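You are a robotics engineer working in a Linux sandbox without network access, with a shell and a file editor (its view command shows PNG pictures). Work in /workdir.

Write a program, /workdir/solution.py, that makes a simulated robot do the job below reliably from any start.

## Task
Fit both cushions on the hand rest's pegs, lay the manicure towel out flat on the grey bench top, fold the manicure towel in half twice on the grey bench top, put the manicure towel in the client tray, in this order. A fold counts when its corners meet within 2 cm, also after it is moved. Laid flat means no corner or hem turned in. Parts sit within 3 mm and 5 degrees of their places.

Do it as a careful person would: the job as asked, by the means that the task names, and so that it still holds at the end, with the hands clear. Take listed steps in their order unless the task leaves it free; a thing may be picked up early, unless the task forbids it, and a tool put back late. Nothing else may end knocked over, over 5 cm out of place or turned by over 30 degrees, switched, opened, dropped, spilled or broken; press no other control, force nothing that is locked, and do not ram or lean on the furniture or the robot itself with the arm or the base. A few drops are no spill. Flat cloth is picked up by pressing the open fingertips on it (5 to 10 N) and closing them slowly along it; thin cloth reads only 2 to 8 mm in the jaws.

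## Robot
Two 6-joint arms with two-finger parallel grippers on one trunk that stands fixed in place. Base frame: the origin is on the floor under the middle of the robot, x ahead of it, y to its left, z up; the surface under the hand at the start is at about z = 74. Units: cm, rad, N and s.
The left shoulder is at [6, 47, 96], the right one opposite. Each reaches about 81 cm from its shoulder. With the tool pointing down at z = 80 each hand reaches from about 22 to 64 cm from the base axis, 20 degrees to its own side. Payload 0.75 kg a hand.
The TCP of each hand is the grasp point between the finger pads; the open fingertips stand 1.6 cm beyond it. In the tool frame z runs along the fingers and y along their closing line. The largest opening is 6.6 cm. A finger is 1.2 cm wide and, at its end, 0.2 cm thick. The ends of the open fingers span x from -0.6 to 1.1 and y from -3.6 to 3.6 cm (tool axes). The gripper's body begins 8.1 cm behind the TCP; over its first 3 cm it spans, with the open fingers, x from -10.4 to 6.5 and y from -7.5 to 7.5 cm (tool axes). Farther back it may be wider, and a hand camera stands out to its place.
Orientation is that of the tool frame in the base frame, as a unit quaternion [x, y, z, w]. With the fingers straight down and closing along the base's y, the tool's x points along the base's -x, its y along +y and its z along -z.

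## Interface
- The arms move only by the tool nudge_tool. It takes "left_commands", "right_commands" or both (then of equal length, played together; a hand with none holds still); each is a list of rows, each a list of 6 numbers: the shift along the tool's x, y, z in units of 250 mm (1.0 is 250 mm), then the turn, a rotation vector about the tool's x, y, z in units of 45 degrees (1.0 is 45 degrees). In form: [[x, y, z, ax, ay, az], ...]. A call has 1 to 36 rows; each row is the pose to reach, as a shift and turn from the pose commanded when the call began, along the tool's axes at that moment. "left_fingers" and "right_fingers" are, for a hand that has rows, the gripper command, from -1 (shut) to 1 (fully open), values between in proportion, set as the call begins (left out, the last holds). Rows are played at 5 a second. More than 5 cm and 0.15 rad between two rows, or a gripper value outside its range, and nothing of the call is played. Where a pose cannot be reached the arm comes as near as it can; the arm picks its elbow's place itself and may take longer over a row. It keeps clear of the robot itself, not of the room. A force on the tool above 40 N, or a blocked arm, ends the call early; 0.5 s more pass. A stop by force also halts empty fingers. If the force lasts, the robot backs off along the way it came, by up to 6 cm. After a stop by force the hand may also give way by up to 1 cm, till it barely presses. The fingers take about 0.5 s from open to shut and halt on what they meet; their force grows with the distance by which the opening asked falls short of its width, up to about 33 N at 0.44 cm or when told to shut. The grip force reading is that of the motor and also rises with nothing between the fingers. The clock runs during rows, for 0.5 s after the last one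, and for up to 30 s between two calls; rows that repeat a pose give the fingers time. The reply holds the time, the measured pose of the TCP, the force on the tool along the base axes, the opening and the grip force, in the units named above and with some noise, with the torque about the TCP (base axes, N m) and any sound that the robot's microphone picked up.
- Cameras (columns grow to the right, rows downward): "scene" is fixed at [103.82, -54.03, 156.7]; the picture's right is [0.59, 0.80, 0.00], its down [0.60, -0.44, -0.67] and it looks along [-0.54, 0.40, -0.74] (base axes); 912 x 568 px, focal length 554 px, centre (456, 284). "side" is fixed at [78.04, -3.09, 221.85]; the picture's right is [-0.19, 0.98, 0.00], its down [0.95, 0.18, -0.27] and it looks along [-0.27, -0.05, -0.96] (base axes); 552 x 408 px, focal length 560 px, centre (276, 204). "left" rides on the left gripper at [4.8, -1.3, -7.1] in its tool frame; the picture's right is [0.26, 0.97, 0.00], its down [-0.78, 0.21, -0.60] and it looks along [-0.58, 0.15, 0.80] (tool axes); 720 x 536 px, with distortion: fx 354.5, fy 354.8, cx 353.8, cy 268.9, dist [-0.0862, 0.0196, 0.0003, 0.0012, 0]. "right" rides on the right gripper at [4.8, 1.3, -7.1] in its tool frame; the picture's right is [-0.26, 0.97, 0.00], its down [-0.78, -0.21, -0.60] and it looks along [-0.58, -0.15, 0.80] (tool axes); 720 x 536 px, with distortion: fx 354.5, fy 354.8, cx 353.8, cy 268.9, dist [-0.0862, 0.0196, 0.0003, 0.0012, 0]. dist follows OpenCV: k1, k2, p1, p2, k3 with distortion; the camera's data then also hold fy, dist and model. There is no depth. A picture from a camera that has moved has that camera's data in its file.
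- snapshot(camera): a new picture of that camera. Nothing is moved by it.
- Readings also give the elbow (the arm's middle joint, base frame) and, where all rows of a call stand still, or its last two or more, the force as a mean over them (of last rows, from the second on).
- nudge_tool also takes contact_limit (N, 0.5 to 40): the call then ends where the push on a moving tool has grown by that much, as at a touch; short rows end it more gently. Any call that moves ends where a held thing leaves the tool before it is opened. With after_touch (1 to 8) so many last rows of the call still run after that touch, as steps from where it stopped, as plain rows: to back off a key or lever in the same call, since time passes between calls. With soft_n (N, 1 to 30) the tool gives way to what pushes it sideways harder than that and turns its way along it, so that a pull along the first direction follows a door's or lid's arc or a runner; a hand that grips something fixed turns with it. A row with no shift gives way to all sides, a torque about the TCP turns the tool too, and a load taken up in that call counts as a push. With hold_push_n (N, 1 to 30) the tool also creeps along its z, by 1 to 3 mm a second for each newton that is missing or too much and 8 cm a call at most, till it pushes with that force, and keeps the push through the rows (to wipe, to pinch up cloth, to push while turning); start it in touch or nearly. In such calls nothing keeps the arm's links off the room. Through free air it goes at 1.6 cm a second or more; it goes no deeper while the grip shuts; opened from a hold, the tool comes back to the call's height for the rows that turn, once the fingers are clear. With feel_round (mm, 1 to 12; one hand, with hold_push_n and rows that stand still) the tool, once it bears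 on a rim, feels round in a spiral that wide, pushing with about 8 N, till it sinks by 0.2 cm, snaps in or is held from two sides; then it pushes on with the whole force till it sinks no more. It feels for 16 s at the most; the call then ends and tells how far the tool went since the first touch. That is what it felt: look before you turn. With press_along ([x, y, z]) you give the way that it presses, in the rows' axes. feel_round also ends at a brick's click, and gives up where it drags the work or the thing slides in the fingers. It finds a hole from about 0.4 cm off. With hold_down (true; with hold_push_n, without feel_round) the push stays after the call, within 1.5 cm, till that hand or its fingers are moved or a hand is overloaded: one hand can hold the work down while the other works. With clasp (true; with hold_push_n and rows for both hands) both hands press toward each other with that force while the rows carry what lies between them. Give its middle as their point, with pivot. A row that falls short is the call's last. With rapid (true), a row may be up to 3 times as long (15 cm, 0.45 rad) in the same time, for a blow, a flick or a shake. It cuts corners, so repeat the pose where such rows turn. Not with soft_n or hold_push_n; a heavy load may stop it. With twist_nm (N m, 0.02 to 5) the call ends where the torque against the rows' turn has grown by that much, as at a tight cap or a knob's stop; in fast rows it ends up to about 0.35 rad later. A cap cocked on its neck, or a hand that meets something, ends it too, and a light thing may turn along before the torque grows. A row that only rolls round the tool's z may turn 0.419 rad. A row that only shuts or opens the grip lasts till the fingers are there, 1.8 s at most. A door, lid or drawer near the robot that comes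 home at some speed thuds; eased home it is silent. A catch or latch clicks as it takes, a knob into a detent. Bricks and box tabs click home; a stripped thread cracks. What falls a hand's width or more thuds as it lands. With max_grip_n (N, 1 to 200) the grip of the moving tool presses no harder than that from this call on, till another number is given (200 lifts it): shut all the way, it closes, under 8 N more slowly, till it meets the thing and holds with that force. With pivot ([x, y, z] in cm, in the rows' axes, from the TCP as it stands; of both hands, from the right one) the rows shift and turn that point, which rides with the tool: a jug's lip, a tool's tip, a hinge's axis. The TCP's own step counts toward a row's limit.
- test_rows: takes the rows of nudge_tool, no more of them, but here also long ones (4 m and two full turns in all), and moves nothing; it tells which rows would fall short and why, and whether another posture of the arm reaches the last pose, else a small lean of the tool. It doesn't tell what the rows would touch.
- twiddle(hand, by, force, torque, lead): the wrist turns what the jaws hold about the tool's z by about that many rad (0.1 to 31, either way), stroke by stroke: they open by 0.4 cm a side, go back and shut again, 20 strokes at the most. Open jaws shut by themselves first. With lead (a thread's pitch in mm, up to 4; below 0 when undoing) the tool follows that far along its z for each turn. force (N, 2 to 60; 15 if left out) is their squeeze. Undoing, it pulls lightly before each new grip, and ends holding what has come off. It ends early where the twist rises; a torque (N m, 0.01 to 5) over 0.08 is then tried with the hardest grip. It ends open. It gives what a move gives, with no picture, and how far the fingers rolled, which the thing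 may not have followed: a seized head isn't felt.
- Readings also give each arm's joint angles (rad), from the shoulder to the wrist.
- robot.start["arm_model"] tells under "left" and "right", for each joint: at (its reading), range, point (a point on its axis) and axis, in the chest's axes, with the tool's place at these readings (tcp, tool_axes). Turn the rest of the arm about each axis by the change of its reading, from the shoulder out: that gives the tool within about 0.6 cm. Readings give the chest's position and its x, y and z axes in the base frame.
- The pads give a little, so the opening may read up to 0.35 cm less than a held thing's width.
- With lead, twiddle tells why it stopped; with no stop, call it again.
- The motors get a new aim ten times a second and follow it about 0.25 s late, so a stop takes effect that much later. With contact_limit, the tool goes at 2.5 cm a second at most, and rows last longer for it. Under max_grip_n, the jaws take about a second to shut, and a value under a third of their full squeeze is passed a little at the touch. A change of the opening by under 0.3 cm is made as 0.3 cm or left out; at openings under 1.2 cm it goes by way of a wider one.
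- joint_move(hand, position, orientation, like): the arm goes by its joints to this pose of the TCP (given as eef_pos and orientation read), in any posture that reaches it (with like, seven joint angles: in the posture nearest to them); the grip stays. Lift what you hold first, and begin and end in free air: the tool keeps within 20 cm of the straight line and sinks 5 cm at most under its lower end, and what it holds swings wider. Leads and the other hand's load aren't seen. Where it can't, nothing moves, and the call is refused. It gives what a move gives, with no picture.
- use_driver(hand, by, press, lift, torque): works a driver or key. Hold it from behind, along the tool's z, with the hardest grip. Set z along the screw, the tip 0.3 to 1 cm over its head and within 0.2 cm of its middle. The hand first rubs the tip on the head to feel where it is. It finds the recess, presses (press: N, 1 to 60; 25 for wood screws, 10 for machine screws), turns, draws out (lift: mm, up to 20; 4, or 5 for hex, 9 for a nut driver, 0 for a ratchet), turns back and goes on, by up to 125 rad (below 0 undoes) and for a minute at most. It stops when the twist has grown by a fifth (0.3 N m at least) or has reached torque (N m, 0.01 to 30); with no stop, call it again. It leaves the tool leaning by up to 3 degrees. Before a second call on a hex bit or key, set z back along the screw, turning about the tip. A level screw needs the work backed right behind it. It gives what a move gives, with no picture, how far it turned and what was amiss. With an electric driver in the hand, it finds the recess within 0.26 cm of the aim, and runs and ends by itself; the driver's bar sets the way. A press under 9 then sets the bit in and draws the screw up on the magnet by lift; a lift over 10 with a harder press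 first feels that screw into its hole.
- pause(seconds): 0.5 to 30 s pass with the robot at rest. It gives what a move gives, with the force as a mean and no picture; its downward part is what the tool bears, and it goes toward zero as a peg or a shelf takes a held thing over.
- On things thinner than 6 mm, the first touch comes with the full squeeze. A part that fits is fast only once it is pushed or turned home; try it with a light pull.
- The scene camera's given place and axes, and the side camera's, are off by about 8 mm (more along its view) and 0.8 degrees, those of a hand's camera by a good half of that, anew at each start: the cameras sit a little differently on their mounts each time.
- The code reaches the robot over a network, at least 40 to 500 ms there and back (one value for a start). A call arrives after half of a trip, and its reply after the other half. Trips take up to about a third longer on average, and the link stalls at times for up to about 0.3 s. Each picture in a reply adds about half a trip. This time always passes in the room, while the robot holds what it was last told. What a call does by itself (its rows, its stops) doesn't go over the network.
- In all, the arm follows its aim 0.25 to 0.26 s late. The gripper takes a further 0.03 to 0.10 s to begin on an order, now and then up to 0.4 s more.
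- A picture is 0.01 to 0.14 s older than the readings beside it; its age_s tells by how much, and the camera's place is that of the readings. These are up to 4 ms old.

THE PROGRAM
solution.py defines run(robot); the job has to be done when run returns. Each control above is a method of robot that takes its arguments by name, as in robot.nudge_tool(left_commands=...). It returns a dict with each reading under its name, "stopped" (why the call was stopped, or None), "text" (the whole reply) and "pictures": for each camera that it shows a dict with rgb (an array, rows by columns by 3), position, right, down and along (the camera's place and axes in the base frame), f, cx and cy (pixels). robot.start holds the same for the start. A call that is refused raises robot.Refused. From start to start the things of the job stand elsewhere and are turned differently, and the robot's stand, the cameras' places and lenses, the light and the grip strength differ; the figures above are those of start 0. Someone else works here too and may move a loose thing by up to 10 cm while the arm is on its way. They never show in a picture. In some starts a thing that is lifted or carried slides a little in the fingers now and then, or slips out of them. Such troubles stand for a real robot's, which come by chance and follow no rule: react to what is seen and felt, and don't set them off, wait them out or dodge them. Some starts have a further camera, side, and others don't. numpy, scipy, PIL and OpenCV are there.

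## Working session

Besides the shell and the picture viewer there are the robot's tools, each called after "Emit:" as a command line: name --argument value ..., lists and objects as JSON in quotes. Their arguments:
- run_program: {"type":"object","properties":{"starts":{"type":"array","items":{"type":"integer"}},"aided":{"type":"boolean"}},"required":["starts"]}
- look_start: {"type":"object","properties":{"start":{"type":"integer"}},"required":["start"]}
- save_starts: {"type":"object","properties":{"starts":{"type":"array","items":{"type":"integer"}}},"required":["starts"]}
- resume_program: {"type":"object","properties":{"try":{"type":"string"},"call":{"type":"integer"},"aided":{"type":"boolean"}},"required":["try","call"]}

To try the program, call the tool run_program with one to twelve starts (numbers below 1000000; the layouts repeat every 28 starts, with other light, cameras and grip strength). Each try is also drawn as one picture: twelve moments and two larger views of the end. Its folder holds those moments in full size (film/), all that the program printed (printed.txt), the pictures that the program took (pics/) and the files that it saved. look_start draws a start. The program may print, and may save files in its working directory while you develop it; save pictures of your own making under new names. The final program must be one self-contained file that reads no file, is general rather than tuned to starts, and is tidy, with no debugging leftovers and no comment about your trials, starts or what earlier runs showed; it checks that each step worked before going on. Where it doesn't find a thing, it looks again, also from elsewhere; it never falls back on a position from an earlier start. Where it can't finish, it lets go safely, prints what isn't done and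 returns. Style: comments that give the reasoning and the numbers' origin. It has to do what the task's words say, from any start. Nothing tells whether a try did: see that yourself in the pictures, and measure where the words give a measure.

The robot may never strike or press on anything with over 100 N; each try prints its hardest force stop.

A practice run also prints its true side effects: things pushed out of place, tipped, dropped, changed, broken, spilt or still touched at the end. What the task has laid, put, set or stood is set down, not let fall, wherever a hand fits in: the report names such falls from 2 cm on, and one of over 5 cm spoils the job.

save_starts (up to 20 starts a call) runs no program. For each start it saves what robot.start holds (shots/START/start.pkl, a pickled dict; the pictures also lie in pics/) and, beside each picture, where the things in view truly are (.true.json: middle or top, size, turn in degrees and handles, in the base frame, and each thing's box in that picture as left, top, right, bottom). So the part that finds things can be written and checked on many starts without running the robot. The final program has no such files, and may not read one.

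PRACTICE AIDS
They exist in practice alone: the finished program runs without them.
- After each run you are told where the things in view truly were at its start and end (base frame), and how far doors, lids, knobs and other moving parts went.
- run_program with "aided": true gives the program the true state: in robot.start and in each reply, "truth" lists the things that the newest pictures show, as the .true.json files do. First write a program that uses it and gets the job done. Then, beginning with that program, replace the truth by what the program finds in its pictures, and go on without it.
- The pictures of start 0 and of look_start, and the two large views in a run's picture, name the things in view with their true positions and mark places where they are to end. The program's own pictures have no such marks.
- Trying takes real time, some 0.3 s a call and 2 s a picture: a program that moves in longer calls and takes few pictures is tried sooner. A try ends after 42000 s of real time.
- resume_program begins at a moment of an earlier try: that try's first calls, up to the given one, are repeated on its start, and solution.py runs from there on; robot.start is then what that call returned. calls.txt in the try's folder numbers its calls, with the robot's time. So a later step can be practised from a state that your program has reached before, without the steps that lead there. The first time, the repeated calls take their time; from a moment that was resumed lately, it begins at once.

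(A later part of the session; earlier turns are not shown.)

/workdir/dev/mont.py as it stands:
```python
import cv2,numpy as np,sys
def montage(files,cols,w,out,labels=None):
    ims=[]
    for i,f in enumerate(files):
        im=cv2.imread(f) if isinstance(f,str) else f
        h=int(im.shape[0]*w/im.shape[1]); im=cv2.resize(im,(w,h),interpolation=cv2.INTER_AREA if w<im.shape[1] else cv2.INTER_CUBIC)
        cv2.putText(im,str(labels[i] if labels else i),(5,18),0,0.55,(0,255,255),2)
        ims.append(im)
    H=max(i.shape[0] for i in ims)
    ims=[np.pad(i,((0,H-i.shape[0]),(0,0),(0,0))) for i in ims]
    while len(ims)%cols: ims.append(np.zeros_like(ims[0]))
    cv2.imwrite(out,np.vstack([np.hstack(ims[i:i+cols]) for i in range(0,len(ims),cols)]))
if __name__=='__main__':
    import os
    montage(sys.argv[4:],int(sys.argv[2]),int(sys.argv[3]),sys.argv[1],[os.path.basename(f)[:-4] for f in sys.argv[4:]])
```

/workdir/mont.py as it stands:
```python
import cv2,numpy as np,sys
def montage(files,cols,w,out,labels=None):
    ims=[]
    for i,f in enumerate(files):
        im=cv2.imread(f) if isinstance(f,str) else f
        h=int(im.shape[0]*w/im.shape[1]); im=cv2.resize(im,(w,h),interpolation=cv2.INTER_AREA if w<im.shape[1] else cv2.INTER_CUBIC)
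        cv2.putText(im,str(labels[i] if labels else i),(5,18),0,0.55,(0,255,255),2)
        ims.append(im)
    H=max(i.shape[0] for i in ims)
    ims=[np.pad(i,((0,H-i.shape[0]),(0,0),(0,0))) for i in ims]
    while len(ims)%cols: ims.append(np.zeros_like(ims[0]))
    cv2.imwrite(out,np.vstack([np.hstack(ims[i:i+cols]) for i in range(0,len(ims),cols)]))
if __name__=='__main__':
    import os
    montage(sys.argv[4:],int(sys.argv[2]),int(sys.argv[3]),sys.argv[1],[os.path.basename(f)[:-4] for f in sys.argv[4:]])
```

```bash
cd /workdir && ls -la . src dev && cat b.sh && cat src/10_head.py src/20_geometry.py src/30_arm.py
```

```text
.:
total 100
drwxr-xr-x 10 agent agent  4096 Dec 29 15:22 .
drwxr-xr-x 22 root  root   4096 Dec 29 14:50 ..
drwxr-xr-x  2 agent agent  4096 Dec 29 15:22 __pycache__
-rwxr-xr-x  1 agent agent    97 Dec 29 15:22 b.sh
drwxr-xr-x  2 agent agent  4096 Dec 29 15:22 dev
-rwxr-xr-x  1 agent agent    62 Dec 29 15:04 last.sh
-rw-r--r--  1 agent agent   816 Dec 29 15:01 mont.py
drwxr-xr-x  2 agent agent  4096 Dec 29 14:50 pics
drwxr-xr-x  7 agent agent  4096 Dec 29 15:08 runs
drwxr-xr-x 42 agent agent  4096 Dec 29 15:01 shots
-rw-r--r--  1 agent agent   570 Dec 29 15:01 show_truth.py
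-rw-r--r--  1 agent agent 42710 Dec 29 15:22 solution.py
drwxr-xr-x  2 agent agent  4096 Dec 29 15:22 src
drwxr-xr-x  3 agent agent  4096 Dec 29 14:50 start0
drwxr-xr-x  2 agent agent  4096 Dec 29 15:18 v

dev:
total 632
drwxr-xr-x  2 agent agent   4096 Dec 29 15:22 .
drwxr-xr-x 10 agent agent   4096 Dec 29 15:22 ..
-rw-r--r--  1 agent agent   1857 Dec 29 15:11 col.py
-rw-r--r--  1 agent agent    943 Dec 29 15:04 e1.py
-rw-r--r--  1 agent agent   1047 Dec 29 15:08 e2.py
-rw-r--r--  1 agent agent 573227 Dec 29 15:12 err1.pkl
-rw-r--r--  1 agent agent   2336 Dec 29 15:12 err1.py
-rw-r--r--  1 agent agent   1757 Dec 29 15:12 err2.py
-rw-r--r--  1 agent agent    687 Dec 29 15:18 fing.py
-rw-r--r--  1 agent agent   2409 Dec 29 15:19 fing2.py
-rw-r--r--  1 agent agent   1774 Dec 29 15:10 fitrest0.py
-rw-r--r--  1 agent agent   1026 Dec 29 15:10 kin.py
-rw-r--r--  1 agent agent    831 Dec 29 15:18 ld.py
-rw-r--r--  1 agent agent   3196 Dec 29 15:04 lib0.py
-rw-r--r--  1 agent agent    816 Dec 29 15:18 mont.py
-rw-r--r--  1 agent agent    599 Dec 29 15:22 t1.py
-rw-r--r--  1 agent agent    563 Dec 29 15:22 t_spot.py
-rw-r--r--  1 agent agent   1217 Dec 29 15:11 vis0.py
-rw-r--r--  1 agent agent   3177 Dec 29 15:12 vis1.py

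src:
total 60
drwxr-xr-x  2 agent agent 4096 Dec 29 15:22 .
drwxr-xr-x 10 agent agent 4096 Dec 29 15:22 ..
-rw-r--r--  1 agent agent 1059 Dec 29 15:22 10_head.py
-rw-r--r--  1 agent agent 5072 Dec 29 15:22 20_geometry.py
-rw-r--r--  1 agent agent 4087 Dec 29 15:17 30_arm.py
-rw-r--r--  1 agent agent 8094 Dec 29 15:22 40_vision.py
-rw-r--r--  1 agent agent 9873 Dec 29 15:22 50_rig.py
-rw-r--r--  1 agent agent 6331 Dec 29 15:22 60_survey.py
-rw-r--r--  1 agent agent 7595 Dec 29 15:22 70_cushions.py
#!/bin/bash
cd /workdir; cat src/[1-9]*.py "$@" > solution.py; python3 -m py_compile solution.py
"""Fit two cushions on a hand rest, spread a towel, fold it twice and put it in the tray.

Units are cm, rad and N unless a name says degrees; all places are in the base frame.
"""
from collections import namedtuple

import cv2
import numpy as np
from scipy.ndimage import gaussian_filter1d, map_coordinates
from scipy.spatial.transform import Rotation

HANDS = ("left", "right")
BENCH_Z = 74.0          # given height of the work surface
MAX_OPENING = 6.6       # given
TIP = np.array([0.35, 0.0, 1.6])    # the middle between the fingertips, in the tool frame

# Sizes of the things, measured in close pictures of them.
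REST_HALF = (9.0, 3.2)  # half length and half width over the legs
PLATE_TOP = 5.0         # the plate's height over the bench
PEG_HEIGHT = 1.2
SEAT_OFFSET = 4.5       # from the rest's middle to the middle of each pair of pegs
CUSHION = (8.6, 5.2, 3.6)
TOWEL_LONG, TOWEL_SHORT = 36.0, 26.0
TRAY_HALF = (11.0, 14.0)
TRAY_RIM, TRAY_FLOOR = 2.2, 0.4


class Failed(Exception):
    """A step did not work; the text says what was seen."""


# ---------------------------------------------------------------- geometry

UP = np.array([0.0, 0.0, 1.0])


class Pose(namedtuple("Pose", "p R")):
    """A place and a rotation matrix."""

    def __matmul__(self, other):
        return Pose(self.p + self.R @ other.p, self.R @ other.R)

    def inverse(self):
        return Pose(-self.R.T @ self.p, self.R.T)

    def apply(self, points):
        return np.asarray(points, float) @ self.R.T + self.p

    def shifted(self, by):
        return Pose(self.p + by, self.R)

    def towards(self, other, share):
        turn = rotvec(self.R.T @ other.R)
        return Pose(self.p + share * (other.p - self.p), self.R @ rotation(share * turn))


def rotation(vector):
    return cv2.Rodrigues(np.asarray(vector, float))[0]


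def rotvec(matrix):
    return Rotation.from_matrix(matrix).as_rotvec()


def about_y(angle):
    c, s = np.cos(angle), np.sin(angle)
    return np.array([[c, 0, s], [0, 1, 0], [-s, 0, c]])


def about_z(angle):
    c, s = np.cos(angle), np.sin(angle)
    return np.array([[c, -s, 0], [s, c, 0], [0, 0, 1]])


def small_pose(six):
    """The pose given by a shift and a rotation vector."""
    return Pose(np.asarray(six[:3], float), rotation(six[3:]))


def flat_pose(place, z=BENCH_Z):
    """The pose of a thing that stands at (x, y, yaw)."""
    return Pose(np.array([place[0], place[1], z]), about_z(place[2]))


def tool_axes(heading, lean=0.0):
    """Fingers down, then leaning by `lean` toward `heading`, the way the hand camera looks.

    The closing line stays level, so both fingertips meet a level surface together.
    """
    return about_z(heading) @ about_y(np.pi - lean)


def tip_pose(point, axes):
    """The TCP pose that puts the middle between the fingertips at a point."""
    return Pose(np.asarray(point, float) - axes @ TIP, axes)


def at_height(xy, height):
    return np.array([xy[0], xy[1], BENCH_Z + height])


def norm(vector):
    return np.linalg.norm(vector, axis=-1)


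def unit(vector):
    return vector / np.maximum(norm(vector), 1e-9)[..., None]


def direction(angle):
    return np.array([np.cos(angle), np.sin(angle)])


def angle_of(vector):
    return np.arctan2(vector[1], vector[0])


def wrap(angle, period=2 * np.pi):
    return (angle + period / 2) % period - period / 2


def grid(*axes):
    return np.stack(np.meshgrid(*axes, indexing="ij"), -1).reshape(-1, len(axes)).astype(float)


def box_distance(points, half):
    """Signed distance of points from a box round the origin."""
    beyond = np.abs(points) - half
    return norm(np.maximum(beyond, 0)) + np.minimum(beyond.max(-1), 0)


def hull_distance(corners, points):
    """Signed distance of 2-D points from the convex hull of some corners."""
    hull = corners[cv2.convexHull(corners.astype(np.float32), returnPoints=False)[:, 0]]
    edges = np.roll(hull, -1, 0) - hull
    normals = unit(np.c_[edges[:, 1], -edges[:, 0]])
    return (points @ normals.T - (hull * normals).sum(1)).max(1)


def robust_fit(groups, values, priors, scales, rounds=6):
    """Gauss-Newton fit with Cauchy weights; changes the blocks named in `priors`.

    groups: (names, function) pairs, the function giving residuals for `values`.
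    priors: name -> (mean, spread).  scales: the residual sizes still trusted, coarse to fine.
    """
    span, size = {}, 0
    for name in priors:
        span[name] = slice(size, size + len(values[name]))
        size += len(values[name])
    mean = np.concatenate([np.broadcast_to(priors[n][0], len(values[n])) for n in priors])
    spread = np.concatenate([np.broadcast_to(priors[n][1], len(values[n])) for n in priors])
    for scale in scales:
        for _ in range(rounds):
            now = np.concatenate([values[n] for n in priors])
            normal, slope = np.diag(spread ** -2.0), (now - mean) / spread ** 2
            for names, function in groups:
                misfit = function(values, scale)
                columns, jacobian = [], []
                for name in (n for n in names if n in span):
                    for k in range(len(values[name])):
                        nudged = values[name].copy()
                        nudged[k] += 1e-5
                        change = (function({**values, name: nudged}, scale) - misfit) / 1e-5
                        jacobian.append(np.where(np.abs(change) < 1e4, change, 0))
                        columns.append(span[name].start + k)
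                if not columns or not len(misfit):
                    continue
                # Points of one outline share their errors: it counts as 20 points at most.
                weight = min(1, 20 / len(misfit)) / (scale ** 2 + misfit ** 2)
                jacobian = np.array(jacobian)
                normal[np.ix_(columns, columns)] += (jacobian * weight) @ jacobian.T
                slope[columns] += (jacobian * weight) @ misfit
            step = -np.linalg.solve(normal, slope)
            for name in priors:
                values[name] = values[name] + step[span[name]]
            if step @ normal @ step < 0.01:
                break


# ---------------------------------------------------------------- the arms

# How far each joint (waist to wrist roll) stays behind its command, a little under what
# the joint readings show, so that making up for it does not overshoot.
FRICTION = 0.85 * np.array([0.0035, 0.015, 0.0097, 0.0045, 0.006, 0.0037])
ROW_SHIFT, ROW_TURN = 3.2, 0.10     # the limits of 5 cm and 0.15 rad, less room for FRICTION
MAX_ROWS = 36


class Arm:
    """Closed-form kinematics of one arm, and the state of its command."""

    def __init__(self, name, start):
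        self.name = name
        model = start["arm_model"][name]
        points = np.array(model["point"])
        self.shoulder = points[1] + start["chest position"]
        upper = points[3] - points[1]
        self.upper, self.fore = norm(upper), norm(points[5] - points[3])
        self.hand = norm(model["tcp"] - points[5])
        self.bend = np.arctan2(norm(upper[:2]), upper[2]) - model["at"][1]
        self.limits = np.delete(np.array(model["range"]), 2, axis=0)
        self.update(start)
        self.mount = self.read.inverse() @ camera_pose(start["pictures"][name])
        self.aim = self.joints(self.read)   # the joint readings last asked for
        self.lag = np.zeros(6)              # what the command adds to them against friction
        self.pressing = False               # True while something keeps the tool from its aim

    def update(self, reply):
        self.read = Pose(np.array(reply[self.name + "_eef_pos"]),
                         Rotation.from_quat(reply[self.name + "_orientation"]).as_matrix())
        self.opening = reply[self.name + "_opening"]
        self.force = np.array(reply[self.name + "_wrist_force"])

    def links(self, q):
        """Elbow, wrist and tool pose at joint angles q."""
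        plane = about_z(q[0])
        elbow = self.shoulder + self.upper * plane @ about_y(q[1] + self.bend)[:, 2]
        forearm = plane @ about_y(q[1] + q[2])
        wrist = elbow + self.fore * forearm[:, 2]
        axes = forearm @ about_z(q[3]) @ about_y(q[4]) @ about_z(q[5])
        return elbow, wrist, Pose(wrist + self.hand * axes[:, 2], axes)

    def pose_at(self, q):
        return self.links(q)[2]

    def joints(self, pose):
        """Joint angles for a pose, elbow up; the arm is stretched toward one out of reach."""
        to_wrist = pose.p - self.hand * pose.R[:, 2] - self.shoulder
        span = min(norm(to_wrist), self.upper + self.fore - 1e-6)
        slope = np.arctan2(norm(to_wrist[:2]), to_wrist[2])
        spread = (self.upper ** 2 - self.fore ** 2) / span
        upper = slope - np.arccos(np.clip((span + spread) / (2 * self.upper), -1, 1))
        fore = slope + np.arccos(np.clip((span - spread) / (2 * self.fore), -1, 1))
        waist, shoulder = angle_of(to_wrist), upper - self.bend
        wrist = (about_z(waist) @ about_y(fore)).T @ pose.R
        return np.array([waist, shoulder, fore - shoulder, angle_of(wrist[:2, 2]),
                         np.arccos(np.clip(wrist[2, 2], -1, 1)),
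                         np.arctan2(wrist[2, 1], -wrist[2, 0])])

    def joint_errors(self, q, errors):
        """True minus read joint angles: six offsets, and sag of shoulder and elbow."""
        reach = np.sin(q[1] + self.bend) * self.upper + np.sin(q[1] + q[2]) * self.fore
        return errors[:6] + np.array([0, errors[6], errors[7], 0, 0, 0]) * (reach - 50) / 50

    def true_pose(self, read, errors):
        q = self.joints(read)
        return self.pose_at(q + self.joint_errors(q, errors))

    def ease(self, pose):
        """How comfortably the arm holds a pose: below 0 it cannot, from 1 on with room to spare."""
        q = self.joints(pose)
        stretch = self.upper + self.fore - norm(pose.p - self.hand * pose.R[:, 2] - self.shoulder)
        room = np.minimum(q - self.limits[:, 0], self.limits[:, 1] - q).min()
        # Near a straight wrist (q[4] = 0) the forearm would have to spin, so that is kept off.
        return min((stretch - 1.0) / 3.0, (room - 0.15) / 0.2, (q[4] - 0.2) / 0.3,
                   (1.9 - abs(q[3])) / 0.6)
```

```bash
cd /workdir && cat src/40_vision.py src/50_rig.py
```

```text
# ---------------------------------------------------------------- pictures

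# A colour's excess over grey as a weighted sum of red, green and blue.  It is linear, so
# its half-way point across a blurred edge is the edge itself.
TINTS = {"cushion": (-0.6, 1.0, -0.4), "brass": (0.5, 0.5, -1.0), "towel": (0.4, -1.0, 0.6)}
DARK = 58       # fingers and deep shadows stay under this brightness; the bench is over 100
WORK_AREA = grid(np.arange(36, 70), np.arange(-60, 40), [BENCH_Z])  # mostly bare bench


def camera_pose(picture):
    axes = np.array([picture["right"], picture["down"], picture["along"]]).T
    return Pose(np.array(picture["position"], float), Rotation.from_matrix(axes).as_matrix())


class View:
    """One picture with its lens, its pose and its colours balanced on the grey bench."""

    def __init__(self, camera, picture, grey=None):
        self.camera = camera
        self.given = self.pose = camera_pose(picture)
        self.focal = np.array([picture["f"], picture.get("fy", picture["f"])])
        self.centre = np.array([picture["cx"], picture["cy"]])
        self.dist = np.array(picture.get("dist", np.zeros(5)), float)
        rgb = np.asarray(picture["rgb"], np.float32)
        self.size = np.array(rgb.shape[1::-1])
        self.grey = self.bench_colour(rgb) if grey is None else grey
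        self.rgb = rgb / self.grey
        smooth = cv2.GaussianBlur(self.rgb, (0, 0), 1.0)
        self.brightness = smooth.mean(-1)
        # Log ratios to green do not change with shade; the 6 calms the noise in the dark.
        logs = np.log(smooth + 6)
        self.red, self.blue = logs[..., 0] - logs[..., 1], logs[..., 2] - logs[..., 1]

    def bench_colour(self, rgb):
        pixels, seen = self.pixels(WORK_AREA)
        u, v = pixels[seen].round().astype(int).T
        colours = cv2.GaussianBlur(rgb, (0, 0), 1.5)[v, u]
        colours = colours[colours.mean(1) > DARK]
        if len(colours) < 100:
            return np.ones(3, np.float32)
        return np.median(colours / colours.mean(1, keepdims=True), 0)

    def distort(self, ideal):
        k1, k2, p1, p2, k3 = self.dist
        x, y = ideal[..., 0], ideal[..., 1]
        r2 = np.minimum(x * x + y * y, 4)
        gain = 1 + r2 * (k1 + r2 * (k2 + r2 * k3))
        return np.stack([x * gain + 2 * p1 * x * y + p2 * (r2 + 2 * x * x),
                         y * gain + p1 * (r2 + 2 * y * y) + 2 * p2 * x * y], -1)

    def ideal(self, pixels):
        """Pixels as x/z and y/z of their rays, free of distortion."""
        seen = (np.asarray(pixels, float) - self.centre) / self.focal
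        ideal = seen.copy()
        for _ in range(8):
            ideal += seen - self.distort(ideal)
        return ideal

    def pixels(self, points):
        """Where points show, and whether that is inside the picture."""
        local = self.pose.inverse().apply(points)
        pixels = self.distort(local[..., :2] / np.maximum(local[..., 2:], 1e-3))
        pixels = pixels * self.focal + self.centre
        return pixels, (local[..., 2] > 0) & ((pixels >= 1) & (pixels < self.size - 2)).all(-1)

    def rays(self, pixels):
        ideal = self.ideal(pixels)
        return np.concatenate([ideal, np.ones_like(ideal[..., :1])], -1) @ self.pose.R.T

    def on_plane(self, pixels, height):
        """x and y of what pixels show, if it lies at a height over the bench."""
        rays = self.rays(pixels)
        drop = (BENCH_Z + height - self.pose.p[2]) / np.minimum(rays[..., 2:], -1e-3)
        return (self.pose.p + rays * drop)[..., :2]

    def mask(self, kind):
        """Pixels of one material; the bounds lie about half way from grey to its colour.

        As (red, blue) the towel is near (0.2, 0.33), a cushion (-0.29, -0.18), brass
        (0.25, -0.72) and the wooden floor (0.16, -0.26).
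        """
        if kind == "towel":
            found = (self.red + self.blue > 0.22) & (self.blue > 0.1)
        elif kind == "cushion":
            found = (self.red < -0.08) & (self.blue < -0.03) & (self.red + self.blue < -0.16)
            found &= self.red < 0.6 * self.blue
        else:
            found = self.blue + 0.6 * self.red < -0.27
        return cv2.morphologyEx(found.astype(np.uint8), cv2.MORPH_OPEN, np.ones((3, 3), np.uint8))

    def contours(self, kind):
        found = cv2.findContours(self.mask(kind), cv2.RETR_EXTERNAL, cv2.CHAIN_APPROX_NONE)[0]
        return [c[:, 0].astype(float) for c in found if len(c) >= 30]

    def outline(self, kind, contour):
        """A contour moved onto the colour edge, and which of its points are true edges.

        Points next to a finger, a deep shadow or the picture's border are not.
        """
        tint = cv2.GaussianBlur(self.rgb @ np.float32(TINTS[kind]), (0, 0), 0.7)
        points, outward = snap_to_edge(contour, tint)
        true = sample(self.brightness, points + 5 * outward) > DARK
        return points, true & ((points > 4) & (points < self.size - 5)).all(1)

    def edge_points(self, kind, contours):
        """Up to about 200 true edge points of some contours, in ideal coordinates."""
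        outlines = [self.outline(kind, contour) for contour in contours]
        points = np.concatenate([np.zeros((0, 2))] + [p[true] for p, true in outlines])
        return self.ideal(points[::1 + len(points) // 200])


def sample(image, pixels):
    return map_coordinates(image, [pixels[..., 1], pixels[..., 0]], order=1, mode="nearest")


def snap_to_edge(contour, image):
    """Contour points moved to where the image falls off outward, and that outward direction."""
    points = gaussian_filter1d(contour, 1.5, axis=0, mode="wrap")
    along = unit(np.roll(points, -2, 0) - np.roll(points, 2, 0))
    outward = np.c_[-along[:, 1], along[:, 0]]
    steps = np.arange(-5, 5.1, 0.5)
    middles = (steps[1:] + steps[:-1]) / 2
    profile = sample(image, points[:, None] + steps[:, None] * outward[:, None])
    fall = np.maximum(-np.diff(profile), 0) * np.exp(-(middles / 4) ** 2)
    fall = np.maximum(fall - 0.4 * fall.max(1, keepdims=True), 0)
    offset = (fall * middles).sum(1) / (fall.sum(1) + 1e-9)
    return points + offset[:, None] * outward, outward


def fingertip_shape():
    """The last 3.6 cm of both open fingers in the tool frame, as fitted to their outline."""
    return [np.r_[grid([-0.14, 0.86], side * (MAX_OPENING / 2 + np.array([0, 0.18])), [1.6]),
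                  grid([-1.37, 1.58], side * (MAX_OPENING / 2 + np.array([0.33, 1.72])), [-2.0])]
            for side in (-1, 1)]


def rest_shape():
    """Plate and legs as boxes; the legs stand 3 mm lower than the plate, on 1 mm of felt."""
    length, width = REST_HALF
    legs = [grid([end * (length - 0.55), end * length], [-width, width], [0.1, PLATE_TOP - 0.3])
            for end in (-1, 1)]
    return [grid([-length, length], [-2.66, 2.66], [PLATE_TOP - 0.45, PLATE_TOP])] + legs


def cushion_shape():
    """A box with rounded corners and a domed top, as fitted to its outline."""
    half, height, corner, top, foot = np.array([4.27, 2.56]), 3.86, 0.92, 1.44, 0.26
    quarter = np.linspace(0, np.pi / 2, 5)
    rings = [(top * (1 - np.cos(a)), height - top * (1 - np.sin(a))) for a in quarter]
    rings += [(0, foot), (foot, 0)]
    points = [np.r_[sign * (half - corner + (corner - inset) * direction(a)), z]
              for inset, z in rings for a in quarter for sign in grid([-1, 1], [-1, 1])]
    return [np.array(points)]


FINGERTIP_SHAPE, REST_SHAPE, CUSHION_SHAPE = fingertip_shape(), rest_shape(), cushion_shape()


def outline_misfit(shape, in_camera, points, scale):
    """Distances, in hand-camera pixels, of edge points from the outline of convex parts."""
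    distances = []
    for part in shape:
        local = in_camera.apply(part)
        distances.append(hull_distance(local[:, :2] / np.maximum(local[:, 2:], 0.5), points))
    distances = 355 * np.array(distances)
    if scale > 2:
        return distances.min(0)
    # Close to the fit any part's edge will do: a leg's face can mirror the bench and vanish.
    return distances[np.abs(distances).argmin(0), np.arange(len(points))]


# ---------------------------------------------------------------- moving and looking

# Spreads of what the readings get wrong.  The tool lies 2 to 6 degrees off, mostly through
# the wrist's joints; the cameras' figures are the given ones.
JOINT_PRIOR = (np.radians([0, 0, 0, 0, 0, 0, 0.7, 0]),
               np.radians([1.2, 0.8, 1.0, 2.5, 2.0, 1.7, 0.6, 0.6]))
HAND_CAMERA_PRIOR = (0, np.array([0.25, 0.25, 0.45, 0.005, 0.005, 0.005]))
FIXED_CAMERA_PRIOR = (0, np.array([0.5, 0.5, 0.9, 0.009, 0.009, 0.009]))
PLACE_PRIOR = np.array([5.0, 5.0, 0.5])


class Rig:
    """The robot in true poses: readings and cameras corrected by what the pictures show."""

    def __init__(self, robot):
        self.robot = robot
        self.arms = {hand: Arm(hand, robot.start) for hand in HANDS}
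        self.fixed_cameras = [c for c in robot.start["pictures"] if c not in HANDS]
        self.priors, self.sightings, self.greys = {}, [], {}
        for hand in HANDS:
            self.priors[hand + " joints"] = JOINT_PRIOR
            self.priors[hand] = HAND_CAMERA_PRIOR
        self.priors.update({camera: FIXED_CAMERA_PRIOR for camera in self.fixed_cameras})
        self.values = {name: mean + 0 * spread for name, (mean, spread) in self.priors.items()}
        self.first_views = [self.view(*item) for item in robot.start["pictures"].items()]

    # -- cameras

    def camera_at(self, view):
        """The names of the values that a view's true pose depends on, and that function."""
        name, given = view.camera, view.given
        if name not in HANDS:
            return [name], lambda values: given @ small_pose(values[name])
        arm = self.arms[name]
        q = arm.joints(given @ arm.mount.inverse())

        def pose(values):
            tool = arm.pose_at(q + arm.joint_errors(q, values[name + " joints"]))
            return tool @ arm.mount @ small_pose(values[name])
        return [name, name + " joints"], pose

    def place_view(self, view):
        view.pose = self.camera_at(view)[1](self.values)
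        return view

    def view(self, camera, picture):
        view = View(camera, picture, self.greys.get(camera))
        self.greys[camera] = view.grey
        return self.place_view(view)

    def look(self, camera):
        return self.view(camera, self.robot.snapshot(camera=camera)["pictures"][camera])

    def add_thing(self, name, place):
        self.values[name] = np.array(place, float)
        self.priors[name] = (self.values[name].copy(), PLACE_PRIOR)

    def sighting(self, view, name, shape, points):
        """The fit's term for edge points of a thing that stands on the bench."""
        names, camera = self.camera_at(view)
        return names + [name], lambda values, scale: outline_misfit(
            shape, camera(values).inverse() @ flat_pose(values[name]), points, scale)

    def refit(self, scales=(25, 8, 2, 1)):
        robust_fit(self.sightings, self.values, self.priors, scales)

    # -- poses

    def pose(self, hand):
        arm = self.arms[hand]
        return arm.true_pose(arm.read, self.values[hand + " joints"])

    def tips(self, hand):
        return self.pose(hand).apply(TIP)

    def aim(self, hand):
        """Where a hand's next move begins: where it is, or where it presses toward."""
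        arm = self.arms[hand]
        read = arm.pose_at(arm.aim) if arm.pressing else arm.read
        return arm.true_pose(read, self.values[hand + " joints"])

    def gaze(self, hand, target, heading, lean, distance):
        """The tool pose whose camera sees a point in the gap between the open fingers."""
        axes, mount = tool_axes(heading, lean), self.arms[hand].mount
        return Pose(target - axes @ (mount.p + distance * mount.R[:, 2]), axes)

    # -- moves

    def play(self, paths, grips=None, pressing=False, **options):
        """Follow equally long lists of true poses; False if a force stopped it."""
        length = len(next(iter(paths.values())))
        for first in range(0, length, MAX_ROWS):
            call = {hand + "_commands": self.rows(hand, path[first:first + MAX_ROWS])
                    for hand, path in paths.items()}
            reply = self.send(call, grips if first == 0 else None, options)
            for hand in paths:
                self.arms[hand].pressing = pressing and not reply["stopped"]
            if reply["stopped"]:
                return False
        return True

    def rows(self, hand, path):
        """Rows for true poses, each joint led by its friction in the way that it turns."""
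        arm, errors = self.arms[hand], self.values[hand + " joints"]
        if not arm.pressing:
            arm.aim = arm.joints(arm.read)
        to_rows = arm.pose_at(arm.aim + arm.lag).inverse()
        rows = []
        for pose in path:
            q = arm.joints(pose)
            q = q - arm.joint_errors(q, errors)
            arm.lag = np.clip(arm.lag + 8 * (q - arm.aim), -FRICTION, FRICTION)
            arm.aim = q
            step = to_rows @ arm.pose_at(q + arm.lag)
            rows.append(np.r_[step.p / 25, rotvec(step.R) / (np.pi / 4)].tolist())
        return rows

    def send(self, call, grips, options):
        for hand, opening in (grips or {}).items():
            call[hand + "_fingers"] = float(np.clip(2 * opening / MAX_OPENING - 1, -1, 1))
        try:
            reply = self.robot.nudge_tool(**call, **options)
        except self.robot.Refused as refusal:
            raise Failed(f"a move was refused: {refusal}") from refusal
        for arm in self.arms.values():
            arm.update(reply)
        return reply

    def hold(self, hands, rows, grips=None, **options):
        """Keep the command as it is for some rows, to let fingers or cloth come to rest."""
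        return self.send({hand + "_commands": [[0.0] * 6] * rows for hand in hands}, grips, options)

    def grip(self, hand, opening, **options):
        self.hold([hand], 2, {hand: opening}, **options)

    def paths(self, routes, speed):
        """Rows along each hand's list of poses, in step, starting and ending gently."""
        routes = {hand: [self.aim(hand)] + list(route) for hand, route in routes.items()}
        legs = np.max([[max(norm(b.p - a.p) / min(speed, ROW_SHIFT),
                            norm(rotvec(a.R.T @ b.R)) / ROW_TURN, 1e-3)
                        for a, b in zip(route, route[1:])] for route in routes.values()], axis=0)
        ends = np.r_[0, np.cumsum(legs)]
        count = int(np.ceil(ends[-1])) + 2 * (ends[-1] > 2)
        pace = np.minimum(np.minimum(np.arange(1, count + 1), np.arange(count, 0, -1)) / 3, 1)
        marks = np.interp(ends[-1] * np.cumsum(pace) / pace.sum(), ends, np.arange(len(ends)))
        index = np.minimum(marks.astype(int), len(legs) - 1)
        return {hand: [route[i].towards(route[i + 1], mark - i) for i, mark in zip(index, marks)]
                for hand, route in routes.items()}

    def follow(self, routes, speed=ROW_SHIFT, **options):
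        """Straight lines through lists of poses, at `speed` cm a row."""
        if not self.play(self.paths(routes, speed), **options):
            raise Failed("a move was stopped by a force")

    def move(self, hand, *poses, **options):
        self.follow({hand: poses}, **options)

    def travel(self, goals, **options):
        """Through free air, turning the way that the joints' ranges allow."""
        routes = {}
        for hand, goal in goals.items():
            arm, start = self.arms[hand], self.aim(hand)
            q0, q1 = arm.joints(start), arm.joints(goal)
            routes[hand] = []
            for share in np.linspace(0, 1, 7)[1:]:
                by_joints = arm.pose_at(q0 + share * (q1 - q0))
                straight = Pose(start.p + share * (goal.p - start.p), by_joints.R)
                routes[hand].append(straight if arm.ease(straight) > 0 else by_joints)
        self.follow(routes, **options)

    def settle(self, hand, pose, within=0.1):
        """Go to a pose in free air and take out what friction leaves of the way."""
        for _ in range(5):
            if norm(self.pose(hand).p - pose.p) < within:
                return
            self.move(hand, pose)

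    def rise(self, hands, height, **options):
        """Straight up until the fingertips are at least this high over the bench."""
        lifts = {hand: BENCH_Z + height - self.aim(hand).apply(TIP)[2] for hand in hands}
        routes = {hand: [self.aim(hand).shifted(lift * UP)]
                  for hand, lift in lifts.items() if lift > 0.3}
        if routes:
            self.follow(routes, **options)

    def park(self, hands=HANDS):
        """Out of the way on the hand's own side, open, above everything on the bench."""
        self.rise(hands, 14)
        self.travel({hand: tip_pose([30, 36 * side(hand), BENCH_Z + 24], tool_axes(0))
                     for hand in hands}, grips={hand: MAX_OPENING for hand in hands})


def side(hand):
    return 1 if hand == "left" else -1


def other(hand):
    return "right" if hand == "left" else "left"


def hand_points(opening):
    """Points on the fingers and on the underside of the gripper's body (given), tool frame."""
    points = [grid(np.linspace(-10.4, 6.5, 8), np.linspace(-7.5, 7.5, 7), [-8.1])]
    for z in np.linspace(1.6, -6.5, 7):
        back = 1.6 - z      # the taper of the fingertips, carried on
        outer = opening / 2 + 0.18 + 0.43 * back
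        points.append(grid([-0.14 - 0.34 * back, 0.86 + 0.2 * back], [-outer, outer], [z]))
    return np.concatenate(points)


def clearance(pose, opening, obstacles):
    """The least distance from a hand to boxes, each given by its place, half sizes and height."""
    points = pose.apply(hand_points(opening))
    return min([10.0] + [box_distance(flat_pose(place).inverse().apply(points), [*half, height]).min()
                         for place, half, height in obstacles])
```

```bash
cd /workdir && cat src/60_survey.py src/70_cushions.py dev/t1.py dev/ld.py
```

```text
# ---------------------------------------------------------------- finding things

SEARCH_AREA = (np.array([18.0, -75.0]), np.array([75.0, 62.0]))    # what the hands can reach


def blobs(view, kind, height):
    """Patches of a material in the search area: contour, its place on the bench and area."""
    found = []
    for contour in view.contours(kind):
        points = view.on_plane(contour, height)
        if ((points > SEARCH_AREA[0] - 5) & (points < SEARCH_AREA[1] + 5)).all():
            found.append((contour, points, cv2.contourArea(points.astype(np.float32))))
    return found


def oblong(points):
    """Place (x, y, yaw of the long side) and size of the smallest rectangle round points."""
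    middle, size, degrees = cv2.minAreaRect(np.asarray(points, np.float32))
    yaw = np.radians(degrees) + (np.pi / 2 if size[1] > size[0] else 0)
    return np.array([*middle, wrap(yaw, np.pi)]), np.array(sorted(size, reverse=True))


def views_from_anywhere(rig):
    """The fixed cameras' views, then hand cameras' views from place after place."""
    for camera in rig.fixed_cameras:
        yield rig.look(camera)
    for x, y in ((42, 25), (42, -25), (50, 8), (50, -8), (50, 40), (50, -45)):
        hand = "left" if y > 0 else "right"
        rig.park([other(hand)])
        rig.rise([hand], 14)
        heading = angle_of(np.array([x, y]) - rig.arms[hand].shoulder[:2]) / 2
        rig.travel({hand: rig.gaze(hand, at_height((x, y), 0), heading, -0.1, 36)},
                   grips={hand: MAX_OPENING})
        yield rig.look(hand)


def spot_rest(view):
    """A rough place of the hand rest from one view that shows most of it, or None."""
    for _, points, area in sorted(blobs(view, "brass", PLATE_TOP - 0.5), key=lambda b: -b[2]):
        place, size = oblong(points)
        if area > 55 and 14 < size[0] < 25 and size[1] < 13:
            return place
    return None


def sight_rest(rig, view):
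    """Add what a view shows of the rest's outline to the calibration."""
    middle = rig.values["rest"][:2]
    contours = [contour for contour, points, area in blobs(view, "brass", PLATE_TOP - 0.5)
                if norm(points.mean(0) - middle) < 13 and area > 1]
    points = view.edge_points("brass", contours)
    if len(points) > 30:
        rig.sightings.append(rig.sighting(view, "rest", REST_SHAPE, points))
    return len(points) > 30


def sight_fingertips(rig, hand, views):
    """Add the open fingertips' outline, which tells how the camera sits on the hand.

    The fingers are dark in every view, shadows only in some.
    """
    view, mount = views[0], rig.arms[hand].mount
    brightest = np.max([v.brightness for v in views], axis=0)
    local = mount.inverse().apply(grid([TIP[0]], [-MAX_OPENING / 2, MAX_OPENING / 2], [TIP[2]]))
    tips = local[:, :2] / local[:, 2:] * view.focal + view.centre
    contours = cv2.findContours((brightest < 90).astype(np.uint8), cv2.RETR_EXTERNAL,
                                cv2.CHAIN_APPROX_NONE)[0]
    points = np.concatenate([snap_to_edge(c[:, 0].astype(float), -brightest)[0]
                             for c in contours if len(c) > 300])
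    points = view.ideal(points[norm(points[:, None] - tips).min(1) < 90][::3])
    rig.sightings.append(([hand], lambda values, scale: outline_misfit(
        FINGERTIP_SHAPE, (mount @ small_pose(values[hand])).inverse(), points, 5)))


def seat_frame(rig):
    """The rest's middle on the plate, and the heading along it away from the left arm."""
    x, y, yaw = rig.values["rest"]
    away = angle_of(np.array([x, y]) - rig.arms["left"].shoulder[:2])
    return at_height((x, y), PLATE_TOP), away + wrap(yaw - away, np.pi)


def study_rest(rig, hand, stations):
    """Look at the rest from (heading, lean in degrees, distance), as near to that as is easy."""
    arm, views = rig.arms[hand], []
    for heading, lean, distance in stations:
        middle = at_height(rig.values["rest"][:2], PLATE_TOP)
        poses = (rig.gaze(hand, middle, heading, np.radians(lean + more), distance + 0.4 * more)
                 for more in range(0, 40, 5))
        pose = next((p for p in poses if arm.ease(p) > 0.4 and p.apply(TIP)[2] > BENCH_Z + 11
                     and p.p[0] > 24), None)
        if pose is None:
            continue
        rig.travel({hand: pose})
        views.append(rig.look(hand))
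        if sight_rest(rig, views[-1]) and len(views) == 1:
            rig.refit((25, 8))
    if len(views) < 3:
        raise Failed(f"the {hand} hand cannot get a view of the hand rest")
    return views


def calibrate(rig):
    """Find the rest, and fit the errors of both arms and all cameras to its known outline."""
    place = next((p for p in map(spot_rest, rig.first_views) if p is not None), None)
    if place is None:
        place = next((p for p in map(spot_rest, views_from_anywhere(rig)) if p is not None), None)
    if place is None:
        raise Failed("the hand rest is not to be seen")
    rig.add_thing("rest", place)
    rig.park(["right"])
    along = seat_frame(rig)[1]
    # Views from all round tell the wrist's errors from the camera's; the last ones are in the
    # posture that fits the cushions, where the errors matter most.
    stations = [(90, 0, 28), (135, 0, 28), (170, 0, 25), (90, 20, 30), (60, -18, 27),
                (0, 0, 25), (-30, 5, 25), (0, 20, 24)]
    views = study_rest(rig, "left", [(along + np.radians(a), b, c) for a, b, c in stations])
    sight_fingertips(rig, "left", views + [v for v in rig.first_views if v.camera == "left"])
    rig.refit()
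    for back in (8.0, 1.0):
        middle, along = seat_frame(rig)
        pose = tip_pose(middle + np.r_[-back * direction(along), 5.5], tool_axes(along, 0.35))
        if rig.arms["left"].ease(pose) > 0:
            rig.travel({"left": pose})
            sight_rest(rig, rig.look("left"))
    rig.park(["left"])
    across = angle_of(rig.values["rest"][:2] - rig.arms["right"].shoulder[:2])
    stations = [(0, 10, 38), (25, 0, 32), (0, -5, 30), (-22, 5, 34), (15, 25, 48)]
    views = study_rest(rig, "right", [(across + np.radians(a), b, c) for a, b, c in stations])
    sight_fingertips(rig, "right", views + [v for v in rig.first_views if v.camera == "right"])
    rig.park(["right"])
    for camera in rig.fixed_cameras:
        sight_rest(rig, rig.look(camera))
    rig.refit()


# ---------------------------------------------------------------- the cushions

GRIP_HEIGHT = 1.1       # fingertips over a cushion's underside: on its straight sides
CUSHION_HALF = (CUSHION[0] / 2, CUSHION[1] / 2)


def rest_obstacle(rig, height=PLATE_TOP + CUSHION[2]):
    return rig.values["rest"], REST_HALF, height


def on_rest(rig, view, contour):
    """Whether a green patch lies where a cushion on the rest would show."""
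    local = flat_pose(rig.values["rest"]).inverse().apply(
        at_height(view.on_plane(contour, PLATE_TOP + 2).mean(0), 0))
    return box_distance(local[:2], REST_HALF) < 0


def spot_cushions(rig, view):
    """Rough places of the loose cushions in a view, best seen first."""
    return [oblong(points)[0] for contour, points, area
            in sorted(blobs(view, "cushion", CUSHION[2] / 2), key=lambda b: -b[2])
            if area > 18 and not on_rest(rig, view, contour)]


def cushion_edges(view, middle, within):
    """Edge points of the green patch nearest to a point in space."""
    height = middle[2] - BENCH_Z
    found = [(norm(view.on_plane(c, height).mean(0) - middle[:2]), c)
             for c in view.contours("cushion") if len(c) > 100]
    distance, contour = min(found, key=lambda f: f[0], default=(np.inf, None))
    return view.edge_points("cushion", [contour] if distance < within else [])


def measure_cushion(rig, view, guess):
    """The place of the cushion that stands near a guess, or None if none fits there."""
    points = cushion_edges(view, at_height(guess, CUSHION[2] / 2), 6.0)
    if len(points) < 50:
        return None
    term = rig.sighting(view, "cushion", CUSHION_SHAPE, points)
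    fits = []
    for turn in (0, np.pi / 3, -np.pi / 3):
        values = {**rig.values, "cushion": guess + [0, 0, turn]}
        robust_fit([term], values, {"cushion": (values["cushion"], PLACE_PRIOR)}, (25, 6, 2))
        fits.append((np.percentile(np.abs(term[1](values, 2)), 75), values["cushion"]))
    misfit, place = min(fits, key=lambda f: f[0])
    return place if misfit < 4 else None


def seat_pose(rig, seat):
    """Where a cushion's underside belongs; seat +1 is the one farther from the left arm."""
    middle, along = seat_frame(rig)
    return Pose(middle + np.r_[seat * SEAT_OFFSET * direction(along), 0], about_z(along))


def plan_cushion_grip(rig, place, seat, obstacles):
    """The grip across a cushion that suits both its place and its seat: (score, tool pose)."""
    arm, options = rig.arms["left"], []
    for heading in (place[2], place[2] + np.pi):
        for lean in np.radians([20, 10, 30, 0, 40]):
            grip = tip_pose(at_height(place, GRIP_HEIGHT), tool_axes(heading, lean))
            seated = seat_pose(rig, seat) @ flat_pose([*place[:2], heading]).inverse() @ grip
            ease = min(arm.ease(p.shifted(lift * UP))
                       for p, lift in ((grip, 0), (grip, 11), (seated, 0), (seated, 5)))
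            room = clearance(grip, MAX_OPENING, obstacles)
            options.append((min(ease, 0.6) + min(room, 1.5) / 2 - 0.3 * abs(lean - 0.33)
                            - 9 * (ease < 0), grip))
    return max(options, key=lambda o: o[0])


def pick_cushion(rig, seat):
    """Find a loose cushion, grip it and lift it a little; its pose in the tool frame."""
    for view in views_from_anywhere(rig):
        places = spot_cushions(rig, view)
        if places:
            break
    else:
        raise Failed("no loose cushion is to be seen")
    rest = rest_obstacle(rig, PLATE_TOP + (PEG_HEIGHT if seat > 0 else CUSHION[2]))
    around = [[rest] + [(p, CUSHION_HALF, CUSHION[2]) for p in places if p is not place]
              for place in places]
    place, obstacles = max(zip(places, around),
                           key=lambda c: plan_cushion_grip(rig, c[0], seat, c[1])[0])
    rig.rise(["left"], 12)
    heading = angle_of(place[:2] - rig.arms["left"].shoulder[:2])
    rig.travel({"left": rig.gaze("left", at_height(place, 2), heading, 0, 26)},
               grips={"left": MAX_OPENING})
    # Measure from afar, from over the grip and from just over the cushion: each look is
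    # closer than the last, and shows whether somebody has moved it meanwhile.
    for lift in (9.0, 3.6, None):
        place = measure_cushion(rig, rig.look("left"), place)
        if place is None:
            raise Failed("the cushion is not where it was seen")
        score, planned = plan_cushion_grip(rig, place, seat, obstacles)
        if score < -5:
            raise Failed("the cushion is out of reach")
        if lift is None:
            break
        grip = planned
        rig.travel({"left": grip.shifted(lift * UP)})
    if norm(planned.p - grip.p) > 1.5:
        raise Failed("the cushion has moved")
    rig.settle("left", planned.shifted(3.2 * UP), 0.15)
    rig.move("left", planned, speed=1.0)
    rig.settle("left", planned, 0.15)
    rig.grip("left", 0)
    if abs(rig.arms["left"].opening - CUSHION[1]) > 0.8:
        raise Failed(f"the jaws closed to {rig.arms['left'].opening} cm, not on the cushion")
    heading = angle_of(-planned.R[:2, 0])
    held = rig.pose("left").inverse() @ flat_pose([*place[:2], heading])
    rig.rise(["left"], GRIP_HEIGHT + 1.2, speed=1.0)
    return measure_held_cushion(rig, held)


def measure_held_cushion(rig, held):
    """The held cushion's pose in the tool frame, from its outline in the hand camera."""
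    if rig.arms["left"].opening < CUSHION[1] - 1.0:
        raise Failed("the cushion has slipped out of the fingers")
    view = rig.look("left")
    points = cushion_edges(view, (rig.pose("left") @ held).apply([0, 0, 2]), 4.0)
    if len(points) < 40:
        raise Failed("the cushion is not to be seen in the fingers")
    in_camera = view.pose.inverse() @ rig.pose("left") @ held
    values = {"slip": np.zeros(6)}
    term = ["slip"], lambda v, scale: outline_misfit(
        CUSHION_SHAPE, in_camera @ small_pose(v["slip"]), points, scale)
    # The jaws leave it free to slide and swing in their plane, and little else.
    robust_fit([term], values, {"slip": (0, np.array([0.6, 0.2, 0.3, 0.01, 0.06, 0.04]))}, (20, 6, 2))
    return held @ small_pose(values["slip"])


def fit_cushion(rig, seat):
    held = pick_cushion(rig, seat)
    target = seat_pose(rig, seat)
    rig.rise(["left"], PLATE_TOP + CUSHION[2] + GRIP_HEIGHT + 1.0)
    rig.travel({"left": (target @ held.inverse()).shifted((CUSHION[2] + 1.0) * UP)})
    rig.move("left", (target @ held.inverse()).shifted((PEG_HEIGHT + 1.2) * UP), speed=1.0)
    held = measure_held_cushion(rig, held)
    seated = target @ held.inverse()
    rig.settle("left", seated.shifted((PEG_HEIGHT + 0.5) * UP), 0.07)
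    rig.move("left", seated.shifted((PEG_HEIGHT + 0.1) * UP), speed=0.2)
    rig.settle("left", seated.shifted((PEG_HEIGHT + 0.1) * UP), 0.07)
    print("held", held.p, np.degrees(rotvec(held.R)), "off", rig.pose("left").p - seated.p)
    rig.move("left", seated.shifted(-0.6 * UP), speed=0.3, pressing=True)
    print("down", rig.pose("left").p - seated.p, rig.arms["left"].force)
    rig.look("left")
    down = (rig.pose("left").R.T @ -UP).tolist()
    reply = rig.hold(["left"], 5, hold_push_n=20, feel_round=4, press_along=down)
    print([l for l in reply["text"].splitlines() if not l.startswith(("left_", "right_", "chest"))])
    print("pushed", rig.pose("left").p - seated.p, rig.arms["left"].force)
    held = measure_held_cushion(rig, held)
    print("cushion off", (rig.pose("left") @ held).p - target.p)
    rig.arms["left"].pressing = False
    rig.grip("left", MAX_OPENING)
    rig.rise(["left"], 16, speed=1.5)


def run(robot):
    np.set_printoptions(precision=2,suppress=True,linewidth=200)
    import time,pickle
    rig=Rig(robot); t=time.process_time()
    calibrate(rig)
    print('cpu',time.process_time()-t)
    for k,v in rig.values.items(): print(k,np.degrees(v) if 'joints' in k else (np.r_[v[:3],np.degrees(v[3:])] if len(v)==6 else np.r_[v[:2],np.degrees(v[2])]))
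    print('res',np.array([np.median(abs(f(rig.values,1))) for _,f in rig.sightings]))
    for seat in (1,-1):
        try: fit_cushion(rig,seat)
        except Failed as e: print('FAILED',e); break
    rig.look('left')
    rig.park()
import sys,pickle,glob,json,os,time
for _f in sorted(glob.glob('/workdir/src/[1-9]*.py')): exec(compile(open(_f).read(),_f,'exec'))
np.set_printoptions(precision=2,suppress=True,linewidth=200)
from mont import montage
def load(f):
    p=json.load(open(f[:-4]+'.json')); p['rgb']=cv2.imread(f)[...,::-1].copy(); return p
def start(s): return pickle.load(open(f'/workdir/shots/{s}/start.pkl','rb'))
def truth(s):
    T=[]
    for f in glob.glob(f'/workdir/shots/{s}/pics/*.true.json'):
        for t in json.load(open(f))['things']:
            t.pop('box',None)
            if t not in T: T.append(t)
    return T
def bgr(v,g=1): return np.clip(v.rgb*g,0,255).astype(np.uint8)[...,::-1].copy()
def dots(im,u,c,r=1):
    for x in np.atleast_2d(u): 
        if np.all(abs(x)<1e4): cv2.circle(im,tuple(np.round(x).astype(int)),r,c,-1)
```

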